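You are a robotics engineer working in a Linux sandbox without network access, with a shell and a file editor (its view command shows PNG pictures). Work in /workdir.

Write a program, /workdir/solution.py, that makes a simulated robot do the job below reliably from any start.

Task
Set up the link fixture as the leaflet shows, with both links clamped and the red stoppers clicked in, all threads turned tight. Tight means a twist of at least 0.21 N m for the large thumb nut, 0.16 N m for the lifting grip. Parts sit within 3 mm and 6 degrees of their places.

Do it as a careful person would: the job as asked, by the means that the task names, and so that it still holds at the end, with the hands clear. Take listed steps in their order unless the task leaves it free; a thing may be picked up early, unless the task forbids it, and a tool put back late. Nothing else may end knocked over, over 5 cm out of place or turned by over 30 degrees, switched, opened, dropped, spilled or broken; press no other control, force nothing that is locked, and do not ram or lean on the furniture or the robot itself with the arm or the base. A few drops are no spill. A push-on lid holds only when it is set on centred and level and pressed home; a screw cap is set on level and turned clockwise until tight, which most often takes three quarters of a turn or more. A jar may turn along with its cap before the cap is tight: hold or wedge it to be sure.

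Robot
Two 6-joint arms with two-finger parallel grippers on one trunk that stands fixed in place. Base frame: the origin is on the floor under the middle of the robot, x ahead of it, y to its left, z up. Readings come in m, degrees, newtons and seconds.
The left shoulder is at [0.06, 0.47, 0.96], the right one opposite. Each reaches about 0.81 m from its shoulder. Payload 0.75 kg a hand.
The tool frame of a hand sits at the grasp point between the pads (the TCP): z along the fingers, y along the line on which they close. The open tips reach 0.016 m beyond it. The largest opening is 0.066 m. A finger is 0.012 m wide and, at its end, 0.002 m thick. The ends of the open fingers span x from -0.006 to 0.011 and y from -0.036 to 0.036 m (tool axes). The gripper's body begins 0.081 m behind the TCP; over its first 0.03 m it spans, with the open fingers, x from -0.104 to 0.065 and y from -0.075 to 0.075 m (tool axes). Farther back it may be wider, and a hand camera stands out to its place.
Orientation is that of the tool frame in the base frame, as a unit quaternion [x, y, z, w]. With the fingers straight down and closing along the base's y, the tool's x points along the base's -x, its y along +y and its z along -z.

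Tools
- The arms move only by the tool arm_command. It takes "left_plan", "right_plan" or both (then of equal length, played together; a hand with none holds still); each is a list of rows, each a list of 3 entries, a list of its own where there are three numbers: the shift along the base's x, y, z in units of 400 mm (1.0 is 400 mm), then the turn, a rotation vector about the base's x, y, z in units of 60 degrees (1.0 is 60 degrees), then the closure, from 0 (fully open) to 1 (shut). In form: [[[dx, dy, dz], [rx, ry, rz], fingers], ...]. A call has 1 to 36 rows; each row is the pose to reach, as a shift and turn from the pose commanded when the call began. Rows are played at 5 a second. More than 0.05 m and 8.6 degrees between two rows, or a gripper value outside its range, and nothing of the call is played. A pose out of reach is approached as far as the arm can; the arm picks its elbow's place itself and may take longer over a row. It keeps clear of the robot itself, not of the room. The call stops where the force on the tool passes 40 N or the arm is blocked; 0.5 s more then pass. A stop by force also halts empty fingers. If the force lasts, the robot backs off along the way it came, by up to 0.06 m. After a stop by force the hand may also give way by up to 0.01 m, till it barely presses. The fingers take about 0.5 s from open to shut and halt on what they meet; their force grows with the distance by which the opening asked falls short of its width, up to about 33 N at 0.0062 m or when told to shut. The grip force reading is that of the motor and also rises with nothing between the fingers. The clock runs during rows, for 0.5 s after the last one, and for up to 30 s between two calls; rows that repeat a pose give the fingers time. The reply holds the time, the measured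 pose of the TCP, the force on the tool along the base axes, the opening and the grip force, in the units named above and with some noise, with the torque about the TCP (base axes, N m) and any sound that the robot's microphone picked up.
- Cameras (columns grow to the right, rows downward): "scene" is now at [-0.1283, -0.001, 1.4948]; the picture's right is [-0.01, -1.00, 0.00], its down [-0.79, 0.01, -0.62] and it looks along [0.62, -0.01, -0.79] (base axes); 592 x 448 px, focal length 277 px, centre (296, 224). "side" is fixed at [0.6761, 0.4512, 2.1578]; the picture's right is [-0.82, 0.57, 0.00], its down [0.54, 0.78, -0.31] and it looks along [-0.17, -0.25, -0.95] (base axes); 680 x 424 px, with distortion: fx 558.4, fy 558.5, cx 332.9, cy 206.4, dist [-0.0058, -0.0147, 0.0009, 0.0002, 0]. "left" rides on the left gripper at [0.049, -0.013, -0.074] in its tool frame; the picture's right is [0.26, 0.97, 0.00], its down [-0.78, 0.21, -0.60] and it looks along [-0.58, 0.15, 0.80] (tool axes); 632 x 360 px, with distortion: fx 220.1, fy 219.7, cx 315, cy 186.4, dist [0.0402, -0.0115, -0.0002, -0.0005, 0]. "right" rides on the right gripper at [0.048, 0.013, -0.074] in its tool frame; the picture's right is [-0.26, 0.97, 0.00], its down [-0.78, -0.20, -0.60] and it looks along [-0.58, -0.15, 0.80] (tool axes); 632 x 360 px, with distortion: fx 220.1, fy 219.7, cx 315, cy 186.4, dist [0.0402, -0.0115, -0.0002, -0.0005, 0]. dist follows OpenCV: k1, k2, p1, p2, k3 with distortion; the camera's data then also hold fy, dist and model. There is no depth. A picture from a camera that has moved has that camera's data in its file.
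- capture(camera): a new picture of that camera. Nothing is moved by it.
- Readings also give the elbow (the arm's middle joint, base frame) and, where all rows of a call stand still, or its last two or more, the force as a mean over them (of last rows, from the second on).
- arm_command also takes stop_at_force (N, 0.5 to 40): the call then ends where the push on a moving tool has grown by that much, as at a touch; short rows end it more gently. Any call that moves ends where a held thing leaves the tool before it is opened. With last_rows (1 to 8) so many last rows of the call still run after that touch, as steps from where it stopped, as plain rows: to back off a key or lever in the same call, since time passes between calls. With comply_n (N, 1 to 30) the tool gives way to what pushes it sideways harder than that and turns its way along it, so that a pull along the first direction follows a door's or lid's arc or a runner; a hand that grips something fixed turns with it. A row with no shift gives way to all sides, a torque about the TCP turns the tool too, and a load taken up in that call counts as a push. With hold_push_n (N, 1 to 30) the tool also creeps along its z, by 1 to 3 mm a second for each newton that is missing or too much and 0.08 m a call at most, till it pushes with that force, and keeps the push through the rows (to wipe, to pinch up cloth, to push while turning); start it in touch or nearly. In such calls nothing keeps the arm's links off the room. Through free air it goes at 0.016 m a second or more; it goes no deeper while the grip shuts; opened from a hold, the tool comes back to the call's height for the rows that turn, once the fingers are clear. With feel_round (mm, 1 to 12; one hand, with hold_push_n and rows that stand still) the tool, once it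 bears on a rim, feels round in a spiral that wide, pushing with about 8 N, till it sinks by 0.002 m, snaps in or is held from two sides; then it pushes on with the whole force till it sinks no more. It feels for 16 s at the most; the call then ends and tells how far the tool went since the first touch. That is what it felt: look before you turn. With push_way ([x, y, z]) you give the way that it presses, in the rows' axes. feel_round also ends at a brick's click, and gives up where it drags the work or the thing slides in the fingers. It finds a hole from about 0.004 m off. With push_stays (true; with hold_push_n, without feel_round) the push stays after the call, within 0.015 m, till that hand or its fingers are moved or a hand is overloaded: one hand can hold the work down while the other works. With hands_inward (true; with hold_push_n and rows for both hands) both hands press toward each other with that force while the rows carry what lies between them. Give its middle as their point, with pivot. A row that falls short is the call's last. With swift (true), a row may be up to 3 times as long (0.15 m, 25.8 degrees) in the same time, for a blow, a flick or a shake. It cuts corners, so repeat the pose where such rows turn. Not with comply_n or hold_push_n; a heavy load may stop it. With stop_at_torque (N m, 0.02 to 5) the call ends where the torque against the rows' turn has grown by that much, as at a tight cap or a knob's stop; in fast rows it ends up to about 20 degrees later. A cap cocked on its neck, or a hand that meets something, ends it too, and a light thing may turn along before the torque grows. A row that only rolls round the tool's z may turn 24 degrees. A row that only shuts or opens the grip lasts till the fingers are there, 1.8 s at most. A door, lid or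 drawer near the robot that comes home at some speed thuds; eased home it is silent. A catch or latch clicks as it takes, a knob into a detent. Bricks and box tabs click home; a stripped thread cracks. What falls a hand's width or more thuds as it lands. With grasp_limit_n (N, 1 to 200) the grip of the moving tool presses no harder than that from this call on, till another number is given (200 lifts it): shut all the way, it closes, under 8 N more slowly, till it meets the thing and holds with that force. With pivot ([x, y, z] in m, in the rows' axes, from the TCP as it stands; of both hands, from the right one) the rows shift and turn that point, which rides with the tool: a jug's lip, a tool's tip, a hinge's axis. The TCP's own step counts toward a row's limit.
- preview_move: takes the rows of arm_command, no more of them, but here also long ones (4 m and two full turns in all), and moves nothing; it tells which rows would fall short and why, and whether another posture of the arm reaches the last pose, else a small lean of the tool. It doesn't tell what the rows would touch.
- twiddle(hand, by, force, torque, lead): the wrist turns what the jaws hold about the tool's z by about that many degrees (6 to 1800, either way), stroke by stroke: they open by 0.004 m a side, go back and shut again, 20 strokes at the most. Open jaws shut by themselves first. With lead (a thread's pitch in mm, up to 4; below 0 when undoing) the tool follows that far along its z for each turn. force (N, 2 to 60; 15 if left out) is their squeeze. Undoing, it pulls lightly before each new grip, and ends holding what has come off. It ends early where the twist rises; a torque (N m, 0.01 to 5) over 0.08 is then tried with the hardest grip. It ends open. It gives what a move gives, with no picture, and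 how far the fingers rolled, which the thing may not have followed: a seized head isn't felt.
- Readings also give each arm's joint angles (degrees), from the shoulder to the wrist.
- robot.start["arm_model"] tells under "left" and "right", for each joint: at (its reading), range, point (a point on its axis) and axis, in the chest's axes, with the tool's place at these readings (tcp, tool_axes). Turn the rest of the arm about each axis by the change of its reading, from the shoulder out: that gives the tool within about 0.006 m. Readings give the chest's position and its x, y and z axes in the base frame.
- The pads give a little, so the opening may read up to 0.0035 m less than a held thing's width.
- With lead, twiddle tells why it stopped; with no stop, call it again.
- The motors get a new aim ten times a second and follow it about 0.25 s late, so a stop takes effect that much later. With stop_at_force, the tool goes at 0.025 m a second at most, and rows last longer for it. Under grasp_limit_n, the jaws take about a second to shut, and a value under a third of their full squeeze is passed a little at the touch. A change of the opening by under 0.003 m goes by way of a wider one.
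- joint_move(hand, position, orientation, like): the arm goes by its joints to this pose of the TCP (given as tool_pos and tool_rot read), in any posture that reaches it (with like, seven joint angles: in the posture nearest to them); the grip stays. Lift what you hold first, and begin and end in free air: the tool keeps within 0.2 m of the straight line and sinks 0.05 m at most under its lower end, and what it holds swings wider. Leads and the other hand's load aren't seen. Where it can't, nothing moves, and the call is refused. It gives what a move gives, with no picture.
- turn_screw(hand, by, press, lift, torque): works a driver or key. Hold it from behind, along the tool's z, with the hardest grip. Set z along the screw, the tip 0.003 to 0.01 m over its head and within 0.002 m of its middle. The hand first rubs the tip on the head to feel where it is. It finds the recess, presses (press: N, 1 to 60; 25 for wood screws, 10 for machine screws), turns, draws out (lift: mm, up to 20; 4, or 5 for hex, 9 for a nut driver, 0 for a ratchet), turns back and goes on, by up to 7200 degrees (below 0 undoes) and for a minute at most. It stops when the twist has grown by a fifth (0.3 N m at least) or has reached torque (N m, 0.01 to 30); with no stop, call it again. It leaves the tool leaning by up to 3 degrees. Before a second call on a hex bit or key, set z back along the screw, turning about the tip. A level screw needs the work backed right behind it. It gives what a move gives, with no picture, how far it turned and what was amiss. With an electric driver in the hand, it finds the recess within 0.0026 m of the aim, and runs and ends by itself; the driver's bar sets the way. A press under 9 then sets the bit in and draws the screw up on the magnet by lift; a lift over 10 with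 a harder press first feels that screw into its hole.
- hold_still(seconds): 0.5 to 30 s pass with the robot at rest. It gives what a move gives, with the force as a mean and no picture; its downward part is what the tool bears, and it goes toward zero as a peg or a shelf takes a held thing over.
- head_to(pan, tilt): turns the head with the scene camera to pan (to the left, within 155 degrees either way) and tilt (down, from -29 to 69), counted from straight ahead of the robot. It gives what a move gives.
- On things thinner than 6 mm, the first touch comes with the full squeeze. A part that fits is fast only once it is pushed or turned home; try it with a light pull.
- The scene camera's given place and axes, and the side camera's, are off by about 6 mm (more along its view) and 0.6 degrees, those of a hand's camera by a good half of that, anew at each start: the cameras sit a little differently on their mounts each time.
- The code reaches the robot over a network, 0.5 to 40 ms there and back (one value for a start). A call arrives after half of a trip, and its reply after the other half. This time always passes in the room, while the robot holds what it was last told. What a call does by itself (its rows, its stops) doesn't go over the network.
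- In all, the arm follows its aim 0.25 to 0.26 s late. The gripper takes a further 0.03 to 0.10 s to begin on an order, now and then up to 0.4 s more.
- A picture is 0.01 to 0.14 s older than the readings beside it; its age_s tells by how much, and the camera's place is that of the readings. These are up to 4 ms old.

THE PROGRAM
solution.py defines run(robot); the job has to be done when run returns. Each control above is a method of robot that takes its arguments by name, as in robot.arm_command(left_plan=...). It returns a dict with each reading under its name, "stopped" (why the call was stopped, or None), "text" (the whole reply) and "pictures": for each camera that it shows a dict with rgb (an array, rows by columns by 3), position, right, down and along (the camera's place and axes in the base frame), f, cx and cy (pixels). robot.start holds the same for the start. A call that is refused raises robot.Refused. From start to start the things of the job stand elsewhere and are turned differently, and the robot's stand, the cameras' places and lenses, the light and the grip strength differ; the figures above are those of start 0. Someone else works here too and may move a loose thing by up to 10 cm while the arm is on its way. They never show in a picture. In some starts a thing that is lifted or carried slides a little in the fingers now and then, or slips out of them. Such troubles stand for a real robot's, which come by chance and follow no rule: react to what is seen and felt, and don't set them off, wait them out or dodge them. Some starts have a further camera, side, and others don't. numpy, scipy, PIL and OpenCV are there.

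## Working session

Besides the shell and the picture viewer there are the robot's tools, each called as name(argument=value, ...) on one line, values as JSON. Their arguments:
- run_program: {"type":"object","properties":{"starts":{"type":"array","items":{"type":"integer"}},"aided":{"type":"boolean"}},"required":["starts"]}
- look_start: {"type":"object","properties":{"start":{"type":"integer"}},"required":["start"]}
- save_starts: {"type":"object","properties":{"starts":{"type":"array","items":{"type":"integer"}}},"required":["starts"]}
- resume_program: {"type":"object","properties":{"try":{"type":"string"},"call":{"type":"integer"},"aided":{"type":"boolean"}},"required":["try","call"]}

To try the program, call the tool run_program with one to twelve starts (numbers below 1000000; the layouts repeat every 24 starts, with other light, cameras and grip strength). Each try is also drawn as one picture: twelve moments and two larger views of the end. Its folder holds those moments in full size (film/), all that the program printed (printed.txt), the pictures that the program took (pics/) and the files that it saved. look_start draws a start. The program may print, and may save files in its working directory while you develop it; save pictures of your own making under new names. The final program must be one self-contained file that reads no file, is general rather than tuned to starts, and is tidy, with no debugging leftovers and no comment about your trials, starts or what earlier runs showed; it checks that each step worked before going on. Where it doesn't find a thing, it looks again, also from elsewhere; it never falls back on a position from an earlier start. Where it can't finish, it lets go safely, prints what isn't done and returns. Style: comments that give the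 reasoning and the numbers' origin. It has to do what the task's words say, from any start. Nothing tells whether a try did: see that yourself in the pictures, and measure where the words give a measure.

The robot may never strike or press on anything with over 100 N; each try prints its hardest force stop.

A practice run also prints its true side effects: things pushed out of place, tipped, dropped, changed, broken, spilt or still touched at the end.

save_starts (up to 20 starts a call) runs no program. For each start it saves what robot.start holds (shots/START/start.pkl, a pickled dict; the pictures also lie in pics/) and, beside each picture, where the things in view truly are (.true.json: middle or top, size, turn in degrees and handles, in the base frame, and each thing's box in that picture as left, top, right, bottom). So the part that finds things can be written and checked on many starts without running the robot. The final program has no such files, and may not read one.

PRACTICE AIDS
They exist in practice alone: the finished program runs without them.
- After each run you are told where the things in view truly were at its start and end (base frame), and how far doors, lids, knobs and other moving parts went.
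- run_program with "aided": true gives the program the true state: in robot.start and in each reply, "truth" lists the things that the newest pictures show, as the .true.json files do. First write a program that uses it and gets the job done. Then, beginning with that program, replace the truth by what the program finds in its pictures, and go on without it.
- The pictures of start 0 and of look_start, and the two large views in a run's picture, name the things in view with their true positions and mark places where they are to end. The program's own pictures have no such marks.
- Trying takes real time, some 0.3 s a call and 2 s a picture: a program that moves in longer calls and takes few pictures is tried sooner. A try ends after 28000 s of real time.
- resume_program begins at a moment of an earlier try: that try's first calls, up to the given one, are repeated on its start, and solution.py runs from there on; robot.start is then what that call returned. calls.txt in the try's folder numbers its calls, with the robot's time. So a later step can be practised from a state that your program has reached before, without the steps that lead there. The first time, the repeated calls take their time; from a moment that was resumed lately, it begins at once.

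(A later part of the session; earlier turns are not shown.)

```bash
cd /workdir/src; cat a_math.py b_shape.py c_hand.py c_parts.py
```

```text
from itertools import product

import cv2
import numpy as np
from scipy.optimize import least_squares
from scipy.spatial import ConvexHull
from scipy.spatial.transform import Rotation

# ----------------------------------------------------------------------------
# Geometry. Lengths are in mm and angles in degrees; a pose is a 4 x 4 matrix.
# ----------------------------------------------------------------------------

UP = np.array([0.0, 0.0, 1.0])


def shift(x=0.0, y=0.0, z=0.0):
    pose = np.eye(4)
    pose[:3, 3] = x, y, z
    return pose


def turn(x=0.0, y=0.0, z=0.0):
    """The pose that turns by this rotation vector."""
    pose = np.eye(4)
    pose[:3, :3] = cv2.Rodrigues(np.radians([x, y, z]))[0]
    return pose


def inverse(pose):
    back = np.eye(4)
    back[:3, :3] = pose[:3, :3].T
    back[:3, 3] = -pose[:3, 3] @ pose[:3, :3]
    return back


def apply(pose, points):
    return np.asarray(points, float) @ pose[:3, :3].T + pose[:3, 3]


def rotation_vector(pose):
    return Rotation.from_matrix(pose[:3, :3]).as_rotvec(degrees=True)


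def motion(step):
    """The pose for six numbers: a shift, then a rotation vector."""
    return shift(*step[:3]) @ turn(*step[3:])


def step_of(pose):
    return np.r_[pose[:3, 3], rotation_vector(pose)]


def about(point, pose):
    """The same motion, but with its turn about this point."""
    return shift(*point) @ pose @ shift(*-np.asarray(point, float))


def unit(vectors):
    vectors = np.asarray(vectors, float)
    return vectors / (np.linalg.norm(vectors, axis=-1, keepdims=True) + 1e-12)


def bearing(vector):
    return np.degrees(np.arctan2(vector[1], vector[0]))


def angle_between(a, b):
    return np.degrees(np.arccos(np.clip(unit(a) @ unit(b), -1, 1)))


def wrap(angle, period=360.0):
    return (angle + period / 2) % period - period / 2


def swing(a, b):
    """The shortest turn that takes direction a to direction b."""
    return turn(*unit(np.cross(a, b)) * angle_between(a, b))


def raised(pose, height):
    return shift(z=height) @ pose


def upright(pose):
    return pose[2, 2] > 0.95


def line(start, end, stride):
    """The poses after start on a straight way to end; 6 mm of stride allow one degree."""
    move, rotation = (end - start)[:3, 3], rotation_vector(inverse(start) @ end)
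    count = int(max(np.linalg.norm(move), 6 * np.linalg.norm(rotation)) / stride) + 1
    return [shift(*move * share) @ start @ turn(*rotation * share)
            for share in np.arange(1, count + 1) / count]


# ----------------------------------------------------------------------------
# Shapes: unions of convex pieces, with points strung along their edges.
# ----------------------------------------------------------------------------

def ring(radius, z, x=0.0, y=0.0, count=32):
    angles = np.arange(count) * 2 * np.pi / count
    return np.c_[x + radius * np.cos(angles), y + radius * np.sin(angles), np.full(count, z)]


def lathe(*profile, x=0.0, y=0.0):
    """The corners of a turned piece, from its (radius, height) pairs."""
    return np.vstack([ring(radius, z, x, y) for radius, z in profile])


def box(length, width, bottom, top):
    return np.array([(x * length / 2, y * width / 2, z)
                     for x in (-1, 1) for y in (-1, 1) for z in (bottom, top)])


class Shape:
    """Convex pieces, plus marks: closed level lines such as the rims of holes.

    A mark is seen from above if its points run anticlockwise, else from below.
    """

    def __init__(self, pieces, marks=(), spacing=1.2):
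        self.pieces = [np.asarray(piece, float) for piece in pieces]
        self.corners = np.vstack(self.pieces)
        self.middle = (self.corners.min(0) + self.corners.max(0)) / 2
        self.radius = np.linalg.norm(self.corners - self.middle, axis=1).max()
        self.planes = []
        rows = []

        def string(a, b, face, other, outward):
            length = np.linalg.norm(b - a)
            count = max(1, round(length / spacing))
            for along in (np.arange(count) + 0.5) / count:
                rows.append(np.r_[a + (b - a) * along, (b - a) / length, face, other,
                                  outward, length / count])

        for piece in self.pieces:
            hull = ConvexHull(piece)
            self.planes.append(np.unique(hull.equations.round(5), axis=0))
            normals = hull.equations[:, :3]
            for face, k in zip(*np.nonzero(hull.neighbors > np.arange(len(normals))[:, None])):
                other = hull.neighbors[face, k]
                if normals[face] @ normals[other] < 0.99999:
                    a, b = piece[np.delete(hull.simplices[face], k)]
                    string(a, b, normals[face], normals[other], normals[face] + normals[other])
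        solid_rows = len(rows)
        for mark in marks:
            normal = unit(np.cross(mark[1] - mark[0], mark[2] - mark[1]))
            for a, b in zip(mark, np.roll(mark, -1, axis=0)):
                string(a, b, normal, normal, np.cross(normal, b - a))
        rows = np.array(rows)
        self.points, self.tangents, self.faces, self.others = np.split(rows[:, :12], 4, axis=1)
        self.outward, self.lengths = unit(rows[:, 12:15]), rows[:, 15]
        self.marked = np.arange(len(rows)) >= solid_rows
        # Faces that meet at over 50 degrees are lit differently enough to show their edge.
        self.sharp = (np.sum(self.faces * self.others, axis=1) < 0.64) | self.marked

    def distance(self, points):
        """How far these points lie outside the shape; too small near its corners."""
        return np.min([(points @ planes[:, :3].T + planes[:, 3]).max(1)
                       for planes in self.planes], axis=0)

    def hides(self, points, eye, margin=0.0):
        """Which points lie behind or in this shape, grown by margin (all in its frame)."""
        hidden = np.zeros(len(points), bool)
        rays = points - eye
        nearest = np.clip(rays @ (self.middle - eye) / np.sum(rays * rays, axis=1), 0, 1)
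        miss = np.linalg.norm(eye + rays * nearest[:, None] - self.middle, axis=1)
        near = np.flatnonzero(miss < self.radius + 2 * abs(margin))
        for planes in self.planes if len(near) else ():
            rate = rays[near] @ planes[:, :3].T + 1e-12
            cut = (margin - planes[:, :3] @ eye - planes[:, 3]) / rate
            enters = np.where(rate < 0, cut, 0).max(1).clip(0, None)
            leaves = np.where(rate > 0, cut, 1).min(1).clip(None, 1)
            hidden[near] |= enters < leaves
        return hidden

    def edges_seen(self, eye):
        """The numbers of the edge points seen from eye, and which are on the outline."""
        sight = eye - self.points
        front = np.sum(sight * self.faces, axis=1) > 0
        other = np.sum(sight * self.others, axis=1) > 0
        outline = front != other
        seen = np.flatnonzero(outline | (front & self.sharp))
        seen = seen[~self.hides(self.points[seen], eye, -0.02)]
        return seen, outline[seen]


# ----------------------------------------------------------------------------
# The gripper, in its tool frame. The finger's corners were triangulated from
# the hand cameras at several openings; y counts from the finger's inner tip.
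# ----------------------------------------------------------------------------

FINGER_TIP = [(8.8, 0.1, 16.3), (-1.3, 0.1, 14.85), (8.8, 0.43, 16.3), (-1.3, 0.43, 14.85)]
FINGER_WAIST = [(-20.3, 5.4, -38.7), (19.3, 5.7, -38.7), (19.3, 26.4, -38.7), (-14, 26.4, -38.7)]
FINGER_KNEE = [(x, y, z) for y in (6.3, 29) for x, z in
               ((20, -41), (24, -44.5), (27, -48), (28, -52), (26.5, -57), (12, -81), (-32, -81))]
WIDEST = 66.0
PAD = (3.5, 0.0, 11.0)  # the middle of the pad's last centimetre


def crate(*spans):
    """Points on the faces of a box, too close together for a stud to pass between them."""
    ticks = [np.linspace(low, high, int((high - low) / 7) + 2) for low, high in spans]
    grid = np.stack(np.meshgrid(*ticks), -1).reshape(-1, 3)
    return grid[np.any(grid[..., None] == spans, axis=(1, 2))]


# The body as one hand's camera shows the other: rail, camera (two boxes), bracket, wrist.
BODY = np.vstack([crate((-22, 22), (-77, 77), (-103, -76)),
                  crate((18, 58), (-27, 27), (-95, -72)), crate((58, 66), (-27, 27), (-95, -82)),
                  crate((-115, -22), (-24, 24), (-142, -96)),
                  crate((-42, 42), (-42, 42), (-200, -135))])


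def both_fingers(pieces, gap):
    return [(np.array(piece) + (0, gap / 2, 0)) * (1, side, 1)
            for piece in pieces for side in (1, -1)]


def finger_outline(gap):
    """The fingers' straight outer edges, by which a hand's camera is located."""
    shape = Shape(both_fingers([FINGER_TIP + FINGER_WAIST], gap))
    x, _, z = shape.points.T
    shape.lengths[(z < -38) | ((z < -23) & (x > 6))] = 0  # these run into or behind the knee
    shape.sharp[:] = False
    return shape


def finger_bulk(gap):
    pieces = [FINGER_TIP + FINGER_WAIST, FINGER_WAIST + FINGER_KNEE]
    return Shape(both_fingers(pieces, gap), spacing=100)


ONE_FINGER = Shape([FINGER_TIP + FINGER_WAIST, FINGER_WAIST + FINGER_KNEE], spacing=3).points


def hand_points(gap):
    return np.vstack([*both_fingers([ONE_FINGER], gap), BODY])


# ----------------------------------------------------------------------------
# The fixture and its parts. Sizes were measured by fitting these shapes to
# close-up pictures; a part's frame lies under its middle when it stands upright.
# ----------------------------------------------------------------------------

TABLE = 740.0
PLATE_SIZE = (160.0, 296.0, 20.0)
PLATE_TOP = TABLE + 23  # it stands on low feet
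PIN_HOLES = [(-43, -25), (-43, 25), (-43, -79), (-43, 79)]
POST_HOLES = [(38, -52), (38, 52)]
STOPPER_HOLES = [(-58, -127), (-58, 127)]
BALL_HOLE = (58, -122)
TALL_STUDS = [(0, -52), (0, 52)]
SHORT_STUDS = [(0, -127), (0, 127)]
DOWELS = [(58, 107), (58, 129)]


def drum(radius, bottom, top):
    return lathe((radius, bottom), (radius, top))


PLATE = Shape(
    [box(*PLATE_SIZE[:2], -PLATE_SIZE[2], 0)]
    + [lathe((3.6, -1), (3.6, 57.5), (2.4, 60), x=x, y=y) for x, y in TALL_STUDS]
    + [lathe((4, -1), (4, 9), (2.8, 11.4), x=x, y=y) for x, y in SHORT_STUDS]
    + [lathe((3.1, -1), (3.1, 6.5), (1.9, 10.3), x=x, y=y) for x, y in DOWELS],
    [ring(5, 0, x, y, 24) for x, y in [*PIN_HOLES, *POST_HOLES, *STOPPER_HOLES, BALL_HOLE]]
    + [np.array([(-77.5, -60, 0.2), (-72.4, -60, 0.2), (-72.4, 60, 0.2), (-77.5, 60, 0.2)])],
    spacing=2.5)

SHANK = lathe((4, 0), (4.9, 1.8), (4.9, 15))
BALL = lathe(*[(8.1 * np.cos(angle), 42.9 + 8.1 * np.sin(angle))
               for angle in np.radians(np.arange(-78.75, 90, 11.25))])
WEDGE = [(x, y, z) for y in (-12, 12)
         for x, z in ((49.8, 0), (49.8, 12), (-34, 12), (-52.3, 4.5), (-52.3, 0))]

COLOURS = GREEN, PALE, DARK, YELLOW, RED, BLUE = range(6)  # brass counts as yellow


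class Kind:
    """A sort of thing.

    fold: how many turns about its z leave it the same, 0 for any.
    rests: the turns (about x, y) from upright in which it can lie still.
    grips: where the pads may hold it, as poses whose y is the line on which they close.
    """

    def __init__(self, name, count, shape, colour, fold, rests=(), grips=(), pad=PAD):
        self.name, self.count, self.shape, self.fold = name, count, shape, fold
        self.colour, self.grips, self.pad = colour, grips, pad
        self.rests = []
        for tilt in [(0, 0), *rests]:
            x, y, _ = apply(turn(*tilt), shape.middle)
            self.rests.append(shift(-x, -y, -apply(turn(*tilt), shape.corners)[:, 2].min())
                              @ turn(*tilt))


def endwise(middle):
    """The grip on both ends of a round part that lies across the arm."""
    return shift(z=middle) @ turn(x=90)


# A first grip lies some 9 mm over the face that the part is set down on, so the tips stay
# clear. A higher one, with the very tips, is for parts that stand close behind the plate.
PIN = Kind("locating pin", 4,
           Shape([SHANK, drum(9, 14.2, 25.5), lathe((4, 25), (4, 33.6), (2.6, 37))]),
           PALE, 0, [(0, 90)], [shift(z=22.5), shift(z=26), endwise(18.5)])
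POST = Kind("heel post", 2,
            Shape([SHANK, drum(10, 14, 41.6), lathe((4, 41), (4, 48), (2.7, 51))]),
            YELLOW, 0, [(0, 90)], [shift(z=28), shift(z=36), endwise(25.5)])
BALL_PIN = Kind("datum ball pin", 1,
                Shape([SHANK, drum(9, 14.3, 26.2), drum(2.8, 25, 40), BALL]),
                PALE, 0, [(0, 92)], [shift(z=22.8), shift(z=26.5), endwise(25.5)])
STOPPER = Kind("red stopper", 2,
               Shape([lathe((3.4, 0), (4.9, 1.8), (4.9, 8)),
                      lathe((7.7, 7), (8.9, 8.3), (8.9, 17.1), (7.7, 18.6))]),
               RED, 0, [(0, 90), (0, 180)],
               [shift(z=13), shift(z=10.5), shift(z=20), endwise(9.3)])
BLOCK = Kind("setting block", 1,
             Shape([box(40, 25, 0, 25)], [ring(3.4, 25, x) for x in (-11, 11)]),
             YELLOW, 2, [(90, 0)], [shift(z=12), shift(z=12) @ turn(z=90)])
LINK = Kind("link", 2,
            Shape([box(80, 36.4, 0, 16)], [ring(4.6, 16, x) for x in (-27, 27)]),
            PALE, 2, [(90, 0)], [shift(x, 0, 10) for x in (0, -12, 12, -24, 24)])
STRAP = Kind("strap", 2, Shape([WEDGE], [ring(4.5, 12, x) for x in (0, 38)]),
             DARK, 1, [(0, 180), (90, 0), (-90, 0)],
             [shift(x, 0, 9) @ turn(z=way) for x in (0, -16, 16) for way in (0, 180)])
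# The washer is so low that only a corner of each fingertip can hold it.
WASHER = Kind("washer", 2, Shape([drum(11.5, 0, 5)], [ring(4.5, 5)]),
              PALE, 0, [], [shift(z=-1.5), shift(z=3.4)], pad=(6.0, 0.0, 14.0))
NUT = Kind("thumb nut", 2, Shape([drum(15, 5, 16), drum(9, 0, 6)], [ring(4.3, 16)]),
           YELLOW, 0, [(0, 90), (0, 180)], [shift(z=11.5), shift(z=8), endwise(8)])
GRIP = Kind("lifting grip", 2,
            Shape([lathe((15, 35.2), (15, 46.5), (12.2, 50)), drum(10, 1, 36),
                   drum(10.8, 0, 11.3)]),
            DARK, 0, [(0, 83), (0, 180)], [shift(z=41), endwise(25)])
PARTS = [PIN, POST, BALL_PIN, STOPPER, BLOCK, LINK, STRAP, WASHER, NUT, GRIP]
HEAVY = (BLOCK, LINK, STRAP, GRIP)  # 0.1 to 0.25 kg, by their size and metal
TOW_HOLES = {LINK: (-27, 27), STRAP: (0, 38)}
STUBBY = (STOPPER, NUT)  # from afar their outline doesn't tell which way they lie

# These stay where they are. The washers wait on the two pegs of the stand.
FIXTURE = Kind("plate", 1, PLATE, BLUE, 1)
RACK = Kind("rack", 1, Shape([box(144, 144, 0, 18)], spacing=2.5), PALE, 4)
STAND = Kind("washer stand", 1, Shape([box(94, 40, 0, 8)], spacing=2.5), PALE, 2)
STAND_PEGS = [shift(x, 0, 16) for x in (-28, 28)]
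FULL_STAND = Kind("washer stand with its washers", 1,
                  Shape(STAND.shape.pieces + [apply(peg, WASHER.shape.corners) for peg in STAND_PEGS],
                        spacing=2.5), PALE, 2)


class Thing:
    def __init__(self, kind, pose):
        self.kind, self.shape, self.pose = kind, kind.shape, pose
        self.seat = None

    @property
    def middle(self):
        return apply(self.pose, self.shape.middle)

    @property
    def top(self):
        return apply(self.pose, self.shape.corners)[:, 2].max()

    def on_table(self):
        """Its pose, not turned, if it lay at the table's height with its middle over the origin."""
        bottom = apply(self.pose, self.shape.corners)[:, 2].min()
        return shift(*-self.middle[:2], TABLE - bottom) @ self.pose

    def distance(self, points):
        """The least distance of these points from the thing; negative if one is inside."""
        local = apply(inverse(self.pose), points)
        near = np.all((local > self.shape.corners.min(0) - 40)
                      & (local < self.shape.corners.max(0) + 40), axis=1)
        return self.shape.distance(local[near]).min(initial=40.0)

    def gaps(self, places, z):
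        """How far each of these (x, y) places lies outside the thing, at the height z."""
        points = np.insert(places, 2, z, axis=-1).reshape(-1, 3)
        return self.shape.distance(apply(inverse(self.pose), points)).reshape(places.shape[:-1])


class Seat:
    """A part's place on the plate.

    entry: how far over it the part meets its hole or peg. let_go: how far over it the fingers
    open, because a thread begins there or because their tips would touch down.
    """

    def __init__(self, kind, place, height, entry, let_go=0.0, yaw=0):
        self.kind, self.entry, self.let_go = kind, entry, let_go
        self.pose = shift(*place, height) @ turn(z=yaw)
        self.name = f"{kind.name} at x {place[0]}, y {place[1]} mm on the plate"

    def holds(self, thing, plate):
        """Whether this thing sits here, at least as deep as it goes by its own weight."""
        pose = inverse(plate @ self.pose) @ thing.pose
        askew = thing.kind.fold and abs(wrap(bearing(pose[:3, 0]), 360 / thing.kind.fold)) > 6
        highest = {STOPPER: 6, NUT: 9, GRIP: 7}.get(self.kind, 2.2)  # over a catch or thread
        return (thing.kind is self.kind and upright(pose) and not askew
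                and np.linalg.norm(pose[:2, 3]) < 3 and pose[2, 3] < highest)


# The leaflet's steps 2 to 10, in its order.
SEATS = [
    *(Seat(PIN, hole, -14, 14) for hole in PIN_HOLES),
    *(Seat(POST, hole, -14, 14) for hole in POST_HOLES),
    Seat(BLOCK, (58, 118), 0, 10.3, yaw=90),
    Seat(BALL_PIN, BALL_HOLE, -14, 14),
    *(Seat(STOPPER, hole, -7, 7, 3) for hole in STOPPER_HOLES),
    *(Seat(LINK, (-43, y), 12, 11, yaw=90) for _, y in TALL_STUDS),
    *(Seat(STRAP, stud, 28, 32) for stud in TALL_STUDS),
    *(Seat(WASHER, stud, 40, 20, 10) for stud in TALL_STUDS),
    *(Seat(NUT, stud, 45, 15, 5) for stud in TALL_STUDS),
    *(Seat(GRIP, stud, 0, 11.4, 4.5) for stud in SHORT_STUDS),
]
```

```bash
cd /workdir/src; cat e_kin.py f_arm.py i_plan.py
```

```text
# ----------------------------------------------------------------------------
# Kinematics of one arm, from its shoulder. All of it works on stacks of poses.
# The lengths are those of robot.start["arm_model"].
# ----------------------------------------------------------------------------

UPPER_ARM = np.hypot(300.0, 59.55)
ELBOW_KINK = np.degrees(np.arctan2(59.55, 300.0))
FOREARM = 300.0
HAND = 199.8


def hinge(axis, angles):
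    """The poses that turn by these angles about the x (0), y (1) or z (2) axis."""
    angles = np.radians(angles)
    poses = np.tile(np.eye(4), (*np.shape(angles), 1, 1))
    i, j = (axis + 1) % 3, (axis + 2) % 3
    poses[..., i, i] = poses[..., j, j] = np.cos(angles)
    poses[..., j, i], poses[..., i, j] = np.sin(angles), -np.sin(angles)
    return poses


def link_frames(joints):
    """The frames after each of the six joints, then the tool's."""
    q = np.moveaxis(np.asarray(joints, float), -1, 0)
    waist = hinge(2, q[0])
    upper = waist @ hinge(1, q[1] + ELBOW_KINK)
    elbow = upper @ shift(z=UPPER_ARM) @ hinge(1, q[2] - ELBOW_KINK)
    forearm = elbow @ shift(z=FOREARM) @ hinge(2, q[3])
    wrist = forearm @ hinge(1, q[4])
    flange = wrist @ hinge(2, q[5])
    return waist, upper, elbow, forearm, wrist, flange, flange @ shift(z=HAND)


def pose_of(joints):
    return link_frames(joints)[-1]


def joints_for(poses):
    """The elbow-up joint angles; a pose out of reach gives a straight elbow."""
    x, y, z = np.moveaxis(poses[..., :3, 3] - HAND * poses[..., :3, 2], -1, 0)
    bend = np.arccos(np.clip((x * x + y * y + z * z - UPPER_ARM ** 2 - FOREARM ** 2)
                             / (2 * UPPER_ARM * FOREARM), -1, 1))
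    slope = (np.arctan2(np.hypot(x, y), z)
             - np.arctan2(FOREARM * np.sin(bend), UPPER_ARM + FOREARM * np.cos(bend)))
    waist, slope, bend = np.degrees([np.arctan2(y, x), slope, bend])
    rest = hinge(1, -slope - bend) @ hinge(2, -waist) @ poses
    wrist = np.degrees([np.arctan2(rest[..., 1, 2], rest[..., 0, 2]),
                        np.arccos(np.clip(rest[..., 2, 2], -1, 1)),
                        np.arctan2(rest[..., 2, 1], -rest[..., 2, 0])])
    return np.stack([waist, slope - ELBOW_KINK, bend + ELBOW_KINK, *wrist], -1)


def torques_for(joints, wrench):
    """The joint torques (N m) that make this force (N) and torque (N m) at the TCP."""
    *frames, tool = link_frames(joints)
    return np.stack([np.sum(frame[..., :3, axis] * (
        np.cross(tool[..., :3, 3] - frame[..., :3, 3], wrench[:3]) / 1000 + wrench[3:]), -1)
        for frame, axis in zip(frames, (2, 1, 1, 2, 1, 2))], -1)


# ----------------------------------------------------------------------------
# One arm: its reading errors, its friction, its camera and its moves.
# ----------------------------------------------------------------------------

REACH = 597.0  # shoulder to wrist; 9 mm short of a straight elbow, where control is lost
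SHOULDER_END = 69.95  # its range ends at 70 degrees
HOVER = 35.0  # how much of the way to and from a grasp is all but plumb
CRUISE = PLATE_TOP + 78  # the lowest point of hand and load in transit: 18 mm over the studs


class Trouble(Exception):
    """A step didn't work out."""


def read_pose(reading, side):
    pose = shift(*np.array(reading[side + "_tool_pos"]) * 1000)
    pose[:3, :3] = Rotation.from_quat(reading[side + "_tool_rot"]).as_matrix()
    return pose


def sag(joints):
    """How far each joint rests from its command: after the shoulder sank, and after it rose.

    Measured over the workspace; it grows with the levers of upper arm, forearm and hand.
    """
    frames = link_frames(joints)
    upper, fore, hand = (frames[k][:3, 2] @ frames[0][:3, 0] for k in (1, 2, 6))
    return np.array([[0, 0.87 * upper - 0.27, 0, 0, 0.25, 0],
                     [0, 1.37 * upper + 1.73 * fore + 0.35 * hand, 0.5 * fore, 0, -0.2, 0]])


class Arm:
    """Poses given to and taken from an arm are true ones, as far as it is calibrated."""

    # How large the unknown errors may be: six joint zeros, the flex of shoulder and elbow,
    # the shoulder's pose and the fingers' pose on the wrist.
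    ERROR_SIZES = np.array([1, 0.7, 0.7, 3, 3, 3, 0.5, 0.5,
                            8, 8, 5, 0.2, 0.2, 0.5, 1, 1, 1.5, 0.4, 0.4, 0.4])
    GIVE = np.array([0.35, 0.19, 0.18, 1.2, 0.35, 1.2])  # degrees per N m, from pressing a table

    def __init__(self, robot, side):
        self.robot, self.side = robot, side
        self.outward = 1 if side == "left" else -1
        self.base = shift(60, 470 * self.outward, 960)
        self.errors = np.zeros(len(self.ERROR_SIZES))
        self.sightings = []
        self.load = np.zeros((0, 3))  # the corners of what it holds, in the tool frame
        self.fences = []  # the things too tall to pass over, each with the way away from it
        self.shunned = []  # the poses in which the present step has gone wrong
        self.closure = 0.0
        self.command = self.aim = self.trim = None
        self.heard = ""
        self.take(robot.start)
        self.mount = inverse(read_pose(robot.start, side)) @ View(robot.start["pictures"][side]).pose
        self.read_mount = self.mount

    def take(self, reading):
        self.reading = reading
        self.joints = joints_for(inverse(self.base) @ read_pose(reading, self.side))
        self.gap = reading[self.side + "_finger_gap"] * 1000
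        self.force = np.array(reading[self.side + "_force"])  #DBG
        self.twist = reading[self.side + "_torque"][2]  # against a clockwise turn
        self.heard += str(reading.get("heard") or "")

    @property
    def pose(self):
        return self.true_pose(self.joints)

    @staticmethod
    def bend(joints, errors):
        flex = np.zeros(np.shape(joints))
        flex[..., 1] = errors[6] * np.sin(np.radians(joints[..., 1] + ELBOW_KINK))
        flex[..., 2] = errors[7] * np.sin(np.radians(joints[..., 1] + joints[..., 2] + joints[..., 4]))
        return errors[:6] + flex

    def true_pose(self, joints, errors=None):
        errors = self.errors if errors is None else errors
        return (self.base @ motion(errors[8:14]) @ pose_of(joints + self.bend(joints, errors))
                @ motion(errors[14:]))

    def joints_to(self, poses):
        bent = joints_for(inverse(self.base @ motion(self.errors[8:14])) @ poses
                          @ inverse(motion(self.errors[14:])))
        return bent - self.bend(bent - self.errors[:6], self.errors)

    def calibrate(self):
        """Fit the errors to the sightings: read joints, each with the pose seen from the plate."""
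        joints, seen = (np.array(column) for column in zip(*self.sightings))

        def misfit(errors):
            poses = self.true_pose(joints, errors)
            turns = Rotation.from_matrix(seen[:, :3, :3] @ poses[:, :3, :3].transpose(0, 2, 1))
            # A plate fit is good to about 0.4 mm and 0.1 degrees; a wrong one counts less.
            misses = np.c_[(seen - poses)[:, :3, 3] / 0.4, turns.as_rotvec(degrees=True) / 0.1]
            damping = (1 + np.mean(misses ** 2, axis=1, keepdims=True) / 4) ** 0.35
            return np.r_[(misses / damping).ravel(), errors / self.ERROR_SIZES]

        self.errors = least_squares(misfit, self.errors, x_scale=self.ERROR_SIZES, max_nfev=30).x

    def view_of(self, picture):
        view = View(picture)
        view.arm, view.fingers = self, finger_bulk(self.gap)
        view.joints = joints_for(inverse(self.base) @ view.pose @ inverse(self.read_mount))
        self.aim_view(view)
        return view

    def aim_view(self, view):
        view.tool = self.true_pose(view.joints)
        view.pose = view.tool @ self.mount
        view.blockers = [(view.fingers, view.tool)]

    def look(self):
        return self.view_of(self.robot.capture(camera=self.side)["pictures"][self.side])

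    def find_mount(self, views):
        """The camera sits some millimetres off its given place: the open fingers tell where."""
        for view in views:
            view.pose, view.blockers = self.read_mount, []
        fits = [Fit(finger_outline(self.gap), views, np.eye(4), shift(*self.read_mount[:3, 3]),
                    (4, 4, 4, 0.3, 0.1, 0.3), start=shift(*start),
                    reaches=(12, 8, 6, 4, 3, 2, 1, 1))
                for start in ((0, 0, -4), (0, 3, 0), (0, -3, 0), (0, 0, 5))]
        self.mount = inverse(max(fits, key=lambda fit: fit.seen).pose) @ self.read_mount
        for view in views:
            self.aim_view(view)

    def sync(self):
        """Rows count from a commanded pose that no reading tells; a joint move sets it anew."""
        self.command = self.joints - sag(self.joints).mean(0)
        pose = self.base @ pose_of(self.command)
        self.take(self.robot.joint_move(
            hand=self.side, position=list(pose[:3, 3] / 1000),
            orientation=list(Rotation.from_matrix(pose[:3, :3]).as_quat())))

    def play(self, commands, gap=None, swift=False, **options):
        """Set the fingers' gap, then send these joint commands as rows, in one call or more."""
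        if gap is not None and 1 - gap / WIDEST != self.closure:
            self.closure, commands = 1 - gap / WIDEST, [self.command, *commands]
        longest = np.array([48, 8.3]) * (3 if swift else 1)
        while commands:
            origin, steps = pose_of(self.command), [np.zeros((2, 3))]
            while commands and len(steps) < 32 and np.linalg.norm(steps[-1][1]) < 150:
                self.command, *commands = commands
                self.command[1] = min(self.command[1], SHOULDER_END)
                pose = pose_of(self.command)
                step = np.array([(pose - origin)[:3, 3], rotation_vector(pose @ inverse(origin))])
                count = int(np.max(np.linalg.norm(step - steps[-1], axis=1) / longest)) + 1
                steps.extend(np.linspace(steps[-1], step, count + 1)[1:])
            rows = [[list(move / 400), list(rotation / 60), self.closure]
                    for move, rotation in steps[1:]]
            reply = self.robot.arm_command(**{self.side + "_plan": rows}, swift=swift, **options)
            self.take(reply)
            if reply["stopped"]:
                self.command = self.joints
                raise Trouble(reply["stopped"])
            if "out of reach" in reply["text"]:
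                self.sync()
                raise Trouble("a pose was out of reach")

    def follow(self, poses, push=0.0, sinking=False, **options):
        """Move through these poses to about 2 mm; push (N) bears down by the joints' give."""
        before, commands = self.joints, []
        sunk, risen = sag(before)
        lifted = (before - self.command - sunk)[1] / max((risen - sunk)[1], 0.5)
        for joints in self.joints_to(np.array(poses)):
            # The shoulder's friction takes about 0.3 degrees of travel to change sides.
            lifted = np.clip(lifted - (joints - before)[1] / 0.3, 0, not sinking)
            commands.append(joints - (1 - lifted, lifted) @ sag(joints)
                            + self.GIVE * torques_for(joints, np.array([0, 0, -push, 0, 0, 0])))
            before = joints
        self.aim, self.trim = poses[-1], np.zeros(3)
        self.play(commands + commands[-1:], **options)

    def move(self, goal, gap=None):
        self.follow(line(self.pose, goal, 8), gap=gap)

    def over(self, pose, height):
        """The pose at this height on the way down to a pose.

        The way slants a little toward the shoulder: then the elbow only ever folds, and
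        its friction, worth 3 mm, always lies on the same side.
        """
        slant = 0.1 + (self.base[2, 3] - apply(pose, (0, 0, -HAND))[2]) / REACH
        return raised(self.drawn_in(pose, -max(slant, 0) * min(height, HOVER)), height)

    def descend(self, goal, stride=4.0, free=True):
        """Go on down. If the arm hangs free, what lasts of its last miss is taken off the aim."""
        waist = hinge(2, self.joints[0])[:3, :3]
        if free:
            self.trim -= (0.5, 1, 0.4) * np.clip((self.pose - self.aim)[:3, 3] @ waist, -4, 4)
        trim, trimmed = self.trim, shift(*waist @ self.trim)
        self.follow(line(trimmed @ self.aim, trimmed @ goal, stride), sinking=True)
        self.aim, self.trim = goal, trim
        say("miss", (self.pose - goal)[:3, 3] @ waist, trim, self.force[2])  #DBG

    def wiggle(self):
        """Lean on the command to all sides, inward first: the soft joints make that 1 to 3 N."""
        centre, waist = pose_of(self.command), hinge(2, self.command[0])
        leans = [(-2, 0), (-3, 0), (-3, 0), (-2, 3), (-2, 3), (-2, -3), (-2, -3), (1.5, 0), (1.5, 0),
                 (0, 0)]
        self.play([joints_for(shift(*apply(waist, (*lean, 0))) @ centre) for lean in leans])

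    def come_again(self, pose, height):
        """Rise straight up, and come down anew to this height over a pose."""
        way = self.way_down(pose, height)
        self.follow(line(self.pose, raised(self.pose, (way[0] - self.pose)[2, 3]), 8) + way)

    def relax(self):
        """Take the push off the command, so that the arm stays put when the fingers open."""
        self.play([self.joints - (0.75, 0.25) @ sag(self.joints)])

    def drawn_in(self, pose, by):
        return shift(*by * unit((self.base - pose)[:2, 3])) @ pose

    def reach_to(self, poses):
        bend = np.radians(self.joints_to(poses)[..., 2] - ELBOW_KINK)
        return np.sqrt(UPPER_ARM ** 2 + FOREARM ** 2 + 2 * UPPER_ARM * FOREARM * np.cos(bend))

    def aloft(self, pose):
        """The pose lifted over all on the table, off the fences, in reach and with a bent wrist."""
        points = np.vstack([hand_points(WIDEST), self.load])
        for _ in range(50):
            pose = raised(pose, max(0, CRUISE - apply(pose, points)[:, 2].min()))
            waist, _, _, forearm, wrist, _ = self.joints_to(pose)
            ways = [away for fence, away in self.fences if fence.distance(apply(pose, points)) < 12]
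            if ways:
                pose = shift(*4 * unit(ways[0])) @ pose
            elif self.reach_to(pose) > REACH:
                pose = self.drawn_in(pose, 4)
            elif wrist < 12 or abs(forearm) > 120:
                pose = about(apply(pose, (0, 0, -HAND)), turn(*3 * turn(z=waist)[:3, 1])) @ pose
            else:
                break
        return pose

    def way_down(self, pose, height):
        top = self.over(pose, max(HOVER, height + 18))
        return [top, *line(top, self.over(pose, height), 8)]

    def travel(self, *ending, gap=None):
        """Up, across by the joints, which keeps them in their ranges, and down to these poses."""
        start, end = self.aloft(self.pose), self.aloft(ending[0])
        first, last = self.joints_to(np.array([start, end]))
        count = int(np.max(np.abs(last - first) / (4, 4, 7, 7, 7, 7))) + 1
        across = [self.aloft(pose) for pose in self.true_pose(np.linspace(first, last, count + 1))]
        way = line(self.pose, start, 25) + across + line(end, ending[0], 20) + list(ending)
        self.follow([pose for pose, after in zip(way, way[1:]) if not np.allclose(pose, after)]
                    + way[-1:], gap=gap)

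    def set_gap(self, gap):
        self.play([self.command], gap)


# ----------------------------------------------------------------------------
# Planning. The plate is too far for upright fingers, so the hand leans about
# the line on which it closes. Where no one grasp suits both ends of a part's
# way, the part is set down in between: to change hands, heading or its upper side.
# ----------------------------------------------------------------------------

OPEN_BY = (14.0, 9.0, 6.0)  # how much wider than the part the fingers open, as room allows
GRASP_COST = 2.5  # each further grasp is a risk of its own; an easy pose costs under 1
LEANS = np.r_[-50:-40:2.5, -40:40:5, 40:51:2.5]  # at the edge of the reach few leans will do


def twins(kind, pose):
    """The turns about its own axis that leave a thing looking the same and its grips level."""
    stride = 360 / kind.fold if kind.fold else 10 if abs(pose[2, 2]) > 0.95 else 180
    return hinge(2, np.arange(0, 360, stride))


class Grasp:
    """An arm's hold on a kind of part; tool is the tool's pose in the part's frame."""

    def __init__(self, arm, kind, grip, lean):
        self.arm, self.grip, self.lean = arm, grip, lean
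        self.tool = grip @ turn(y=180 - lean) @ shift(*-np.array(kind.pad))
        self.width = np.ptp(apply(inverse(grip), kind.shape.corners)[:, 1])


def strain(arm, tools, kind=None):
    """The cost of these tool poses: endless outside the joints' ranges, least when easy."""
    waist, shoulder, elbow, forearm, wrist, roll = np.moveaxis(arm.joints_to(tools), -1, 0)
    reach = np.maximum(arm.reach_to(tools), arm.reach_to(raised(tools, HOVER)))
    lean = np.degrees(np.arctan2(-tools[..., 2, 0], -tools[..., 2, 2]))
    # The shoulder sags 0.8 degrees beyond its range. A straight wrist is singular.
    # Beyond 50 degrees of lean the body hangs under the fingers.
    possible = ((reach < REACH - 2) & (np.abs(waist) < 100) & (shoulder < 70.8) & (elbow < 135)
                & (np.abs(forearm) < 100) & (wrist > 15) & (wrist < 120) & (np.abs(roll) < 165)
                & (np.abs(lean) < 52) & (np.abs(tools[..., 2, 1]) < 0.1))
    # At full stretch the shoulder can barely lift a heavy part.
    stretch = (reach - 550) / 12 if kind in HEAVY else (reach - 565) / 40
    cost = (((lean - 15) / 30) ** 2 + (roll / 130) ** 2 + np.maximum(stretch, 0) ** 2
            + np.maximum((shoulder - 66) / 3, 0) ** 2 + np.maximum((21 - wrist) / 5, 0) ** 2)
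    for pose in arm.shunned:
        # The trace of a turn by less than 12 degrees is over 2.956.
        cost += 3 * ((np.linalg.norm((tools - pose)[..., :3, 3], axis=-1) < 60)
                     & (np.sum(tools[..., :3, :3] * pose[:3, :3], axis=(-1, -2)) > 2.956))
    return np.where(possible, cost, np.inf)


def clearance(tool, gap, obstacles):
    """The room that the hand has at this pose and on its way down to it.

    Faces that lie just under the fingertips don't count: the height is held by touch.
    """
    points = apply(tool, hand_points(gap))
    lowest = points[:, 2].min()
    if min([lowest - TABLE, *(thing.distance(points) for thing in obstacles)]) < -0.5:
        return -1.0
    points[:, 2] = np.maximum(points[:, 2], apply(tool, FINGER_TIP)[:, 2].min() + 8)
    swept = np.vstack([points + height * UP for height in (0, 12, 30, 70)])
    return min([apply(tool, BODY)[:, 2].min() - TABLE,
                *(thing.distance(swept) for thing in obstacles)])


def crowding(room):
    """The cost of so little room. A finger may graze something only where nothing else will do."""
    return np.inf if room < 0 else max(0.0, 7 - room) ** 2 / 12 + 8 * (room < 1.5)


class Handling:
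    """A grasp on a part that lies at one of its stations, in the given pose."""

    def __init__(self, station, pose, grasp, cost):
        self.station, self.pose, self.grasp, self.cost = station, pose, grasp, cost
        self.checked = False


def cheapest_chain(handlings, goal):
    """The cheapest row of pick, put, pick, put ... that leads from station 0 to goal."""
    stations = {0: (0.0, [])}
    for _ in range(4):
        held = {}
        for pick in handlings:
            cost, chain = stations.get(pick.station, (np.inf, None))
            cost += pick.cost + GRASP_COST
            if cost < held.get(pick.grasp, (np.inf,))[0]:
                held[pick.grasp] = cost, [*chain, pick]
        for put in handlings:
            cost, chain = held.get(put.grasp, (np.inf, None))
            if cost + put.cost < stations.get(put.station, (np.inf,))[0]:
                stations[put.station] = cost + put.cost, [*chain, put]
    return stations.get(goal, (np.inf, None))


def plan_way(arms, thing, goal, spots, obstacles):
    """The cost and the handlings that bring a thing to the goal pose, by way of these spots."""
    kind = thing.kind
    stations = [thing.pose, goal]
    for rest in kind.rests[:1] if upright(thing.pose) else kind.rests:
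        round_about = not kind.fold and abs(rest[2, 2]) > 0.95
        for yaw in [0] if round_about else np.arange(0, 360 / max(kind.fold, 1), 20):
            stations += [shift(*spot, TABLE) @ turn(z=yaw) @ rest for spot in spots]
    leans = LEANS if upright(thing.pose) else range(-180, 180, 5)
    handlings = []
    for arm in arms:
        grasps = [Grasp(arm, kind, grip, lean) for grip in kind.grips for lean in leans]
        tools = np.array([grasp.tool for grasp in grasps])
        # A kind's first grip is its best.
        off_best = np.abs([(grasp.grip - kind.grips[0])[:3, 3] for grasp in grasps]) @ (0.02, 0, 0.2)
        for station, pose in enumerate(stations):
            poses = pose @ twins(kind, pose)
            costs = strain(arm, poses[:, None] @ tools, kind) + off_best
            handlings += [Handling(station, poses[i], grasps[j], costs[i, j])
                          for i, j in np.argwhere(np.isfinite(costs))]
    # Room is slow to reckon, so only the handlings of the best chain so far are checked.
    while True:
        cost, chain = cheapest_chain(handlings, 1)
        unchecked = [handling for handling in chain or () if not handling.checked]
        if not unchecked:
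            return cost, chain
        for handling in unchecked:
            handling.checked = True
            handling.cost += crowding(clearance(handling.pose @ handling.grasp.tool,
                                                handling.grasp.width + OPEN_BY[-1], obstacles))


def pick_cost(arms, thing, obstacles):
    """The cost of the easiest grasp on a thing where it lies."""
    return (plan_way(arms, thing, thing.pose, [], obstacles)[0] - GRASP_COST) / 2


def towed(thing, hole, heading, obstacles):
    """The poses, 10 mm apart, of a thing that is towed by a hole, as far as its way is free."""
    pose, step = thing.pose, apply(turn(z=heading), (10, 0, 0))

    def room():
        points = apply(pose, thing.shape.points[::4])
        return min(other.distance(points) for other in obstacles)

    least = min(room(), 8)
    for _ in range(15):
        point = apply(pose, hole)
        lever = point - apply(pose, thing.shape.middle)
        # It trails like a sledge whose friction acts at 0.7 of its radius.
        spin = np.cross(lever, step)[2] / (lever[:2] @ lever[:2] + (0.7 * thing.shape.radius) ** 2)
        pose = shift(*step) @ about(point, turn(z=np.degrees(spin))) @ pose
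        if room() < least:
            return
        yield pose


def plan_tow(arms, thing, obstacles):
    """A pick and a put by which shut fingertips in a hole tow a far part to an easier place."""
    choices = []
    for x, arm in product(TOW_HOLES.get(thing.kind, ()) if abs(thing.pose[2, 2]) > 0.95 else (), arms):
        point = np.r_[apply(thing.pose, (x, 0, 0))[:2], thing.top]
        hole = apply(inverse(thing.pose), point)
        tools = np.array([shift(*point) @ turn(z=bearing(point - arm.base[:3, 3]) + yaw)
                          @ turn(y=180 - lean) @ shift(*-np.array(FINGER_TIP[0]))
                          for yaw, lean in product(range(-40, 41, 10), range(20, 51, 5))])
        tools = tools[[np.isfinite(cost) and clearance(tool, 0, obstacles) > 4
                       for tool, cost in zip(tools, strain(arm, tools))]]
        for heading in range(0, 360, 20) if len(tools) else ():
            for pose in list(towed(thing, hole, heading, obstacles))[2::3]:
                move, there = apply(pose, hole) - point, Thing(thing.kind, pose)
                costs = (strain(arm, tools) + strain(arm, shift(*move) @ tools)) / 2
                # Where one tow doesn't make it easy to take, nearer is better.
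                costs += (min(pick_cost(arms, there, obstacles), 20) + np.linalg.norm(move) / 200
                          + np.linalg.norm((there.middle - arm.base[:3, 3])[:2]) / 50)
                choices += [(cost, arm, tool, move, pose)
                            for cost, tool in zip(costs, tools) if np.isfinite(cost)]
    for _, arm, tool, move, pose in sorted(choices, key=lambda choice: choice[0]):
        if all(clearance(on, 0, obstacles) > 4 for on in line(tool, shift(*move) @ tool, 15)):
            grasp = Grasp(arm, thing.kind, np.eye(4), 0)
            grasp.tool, grasp.width = inverse(thing.pose) @ tool, 0
            return [Handling(0, thing.pose, grasp, 0), Handling(0, pose, grasp, 0)]
    return None
```

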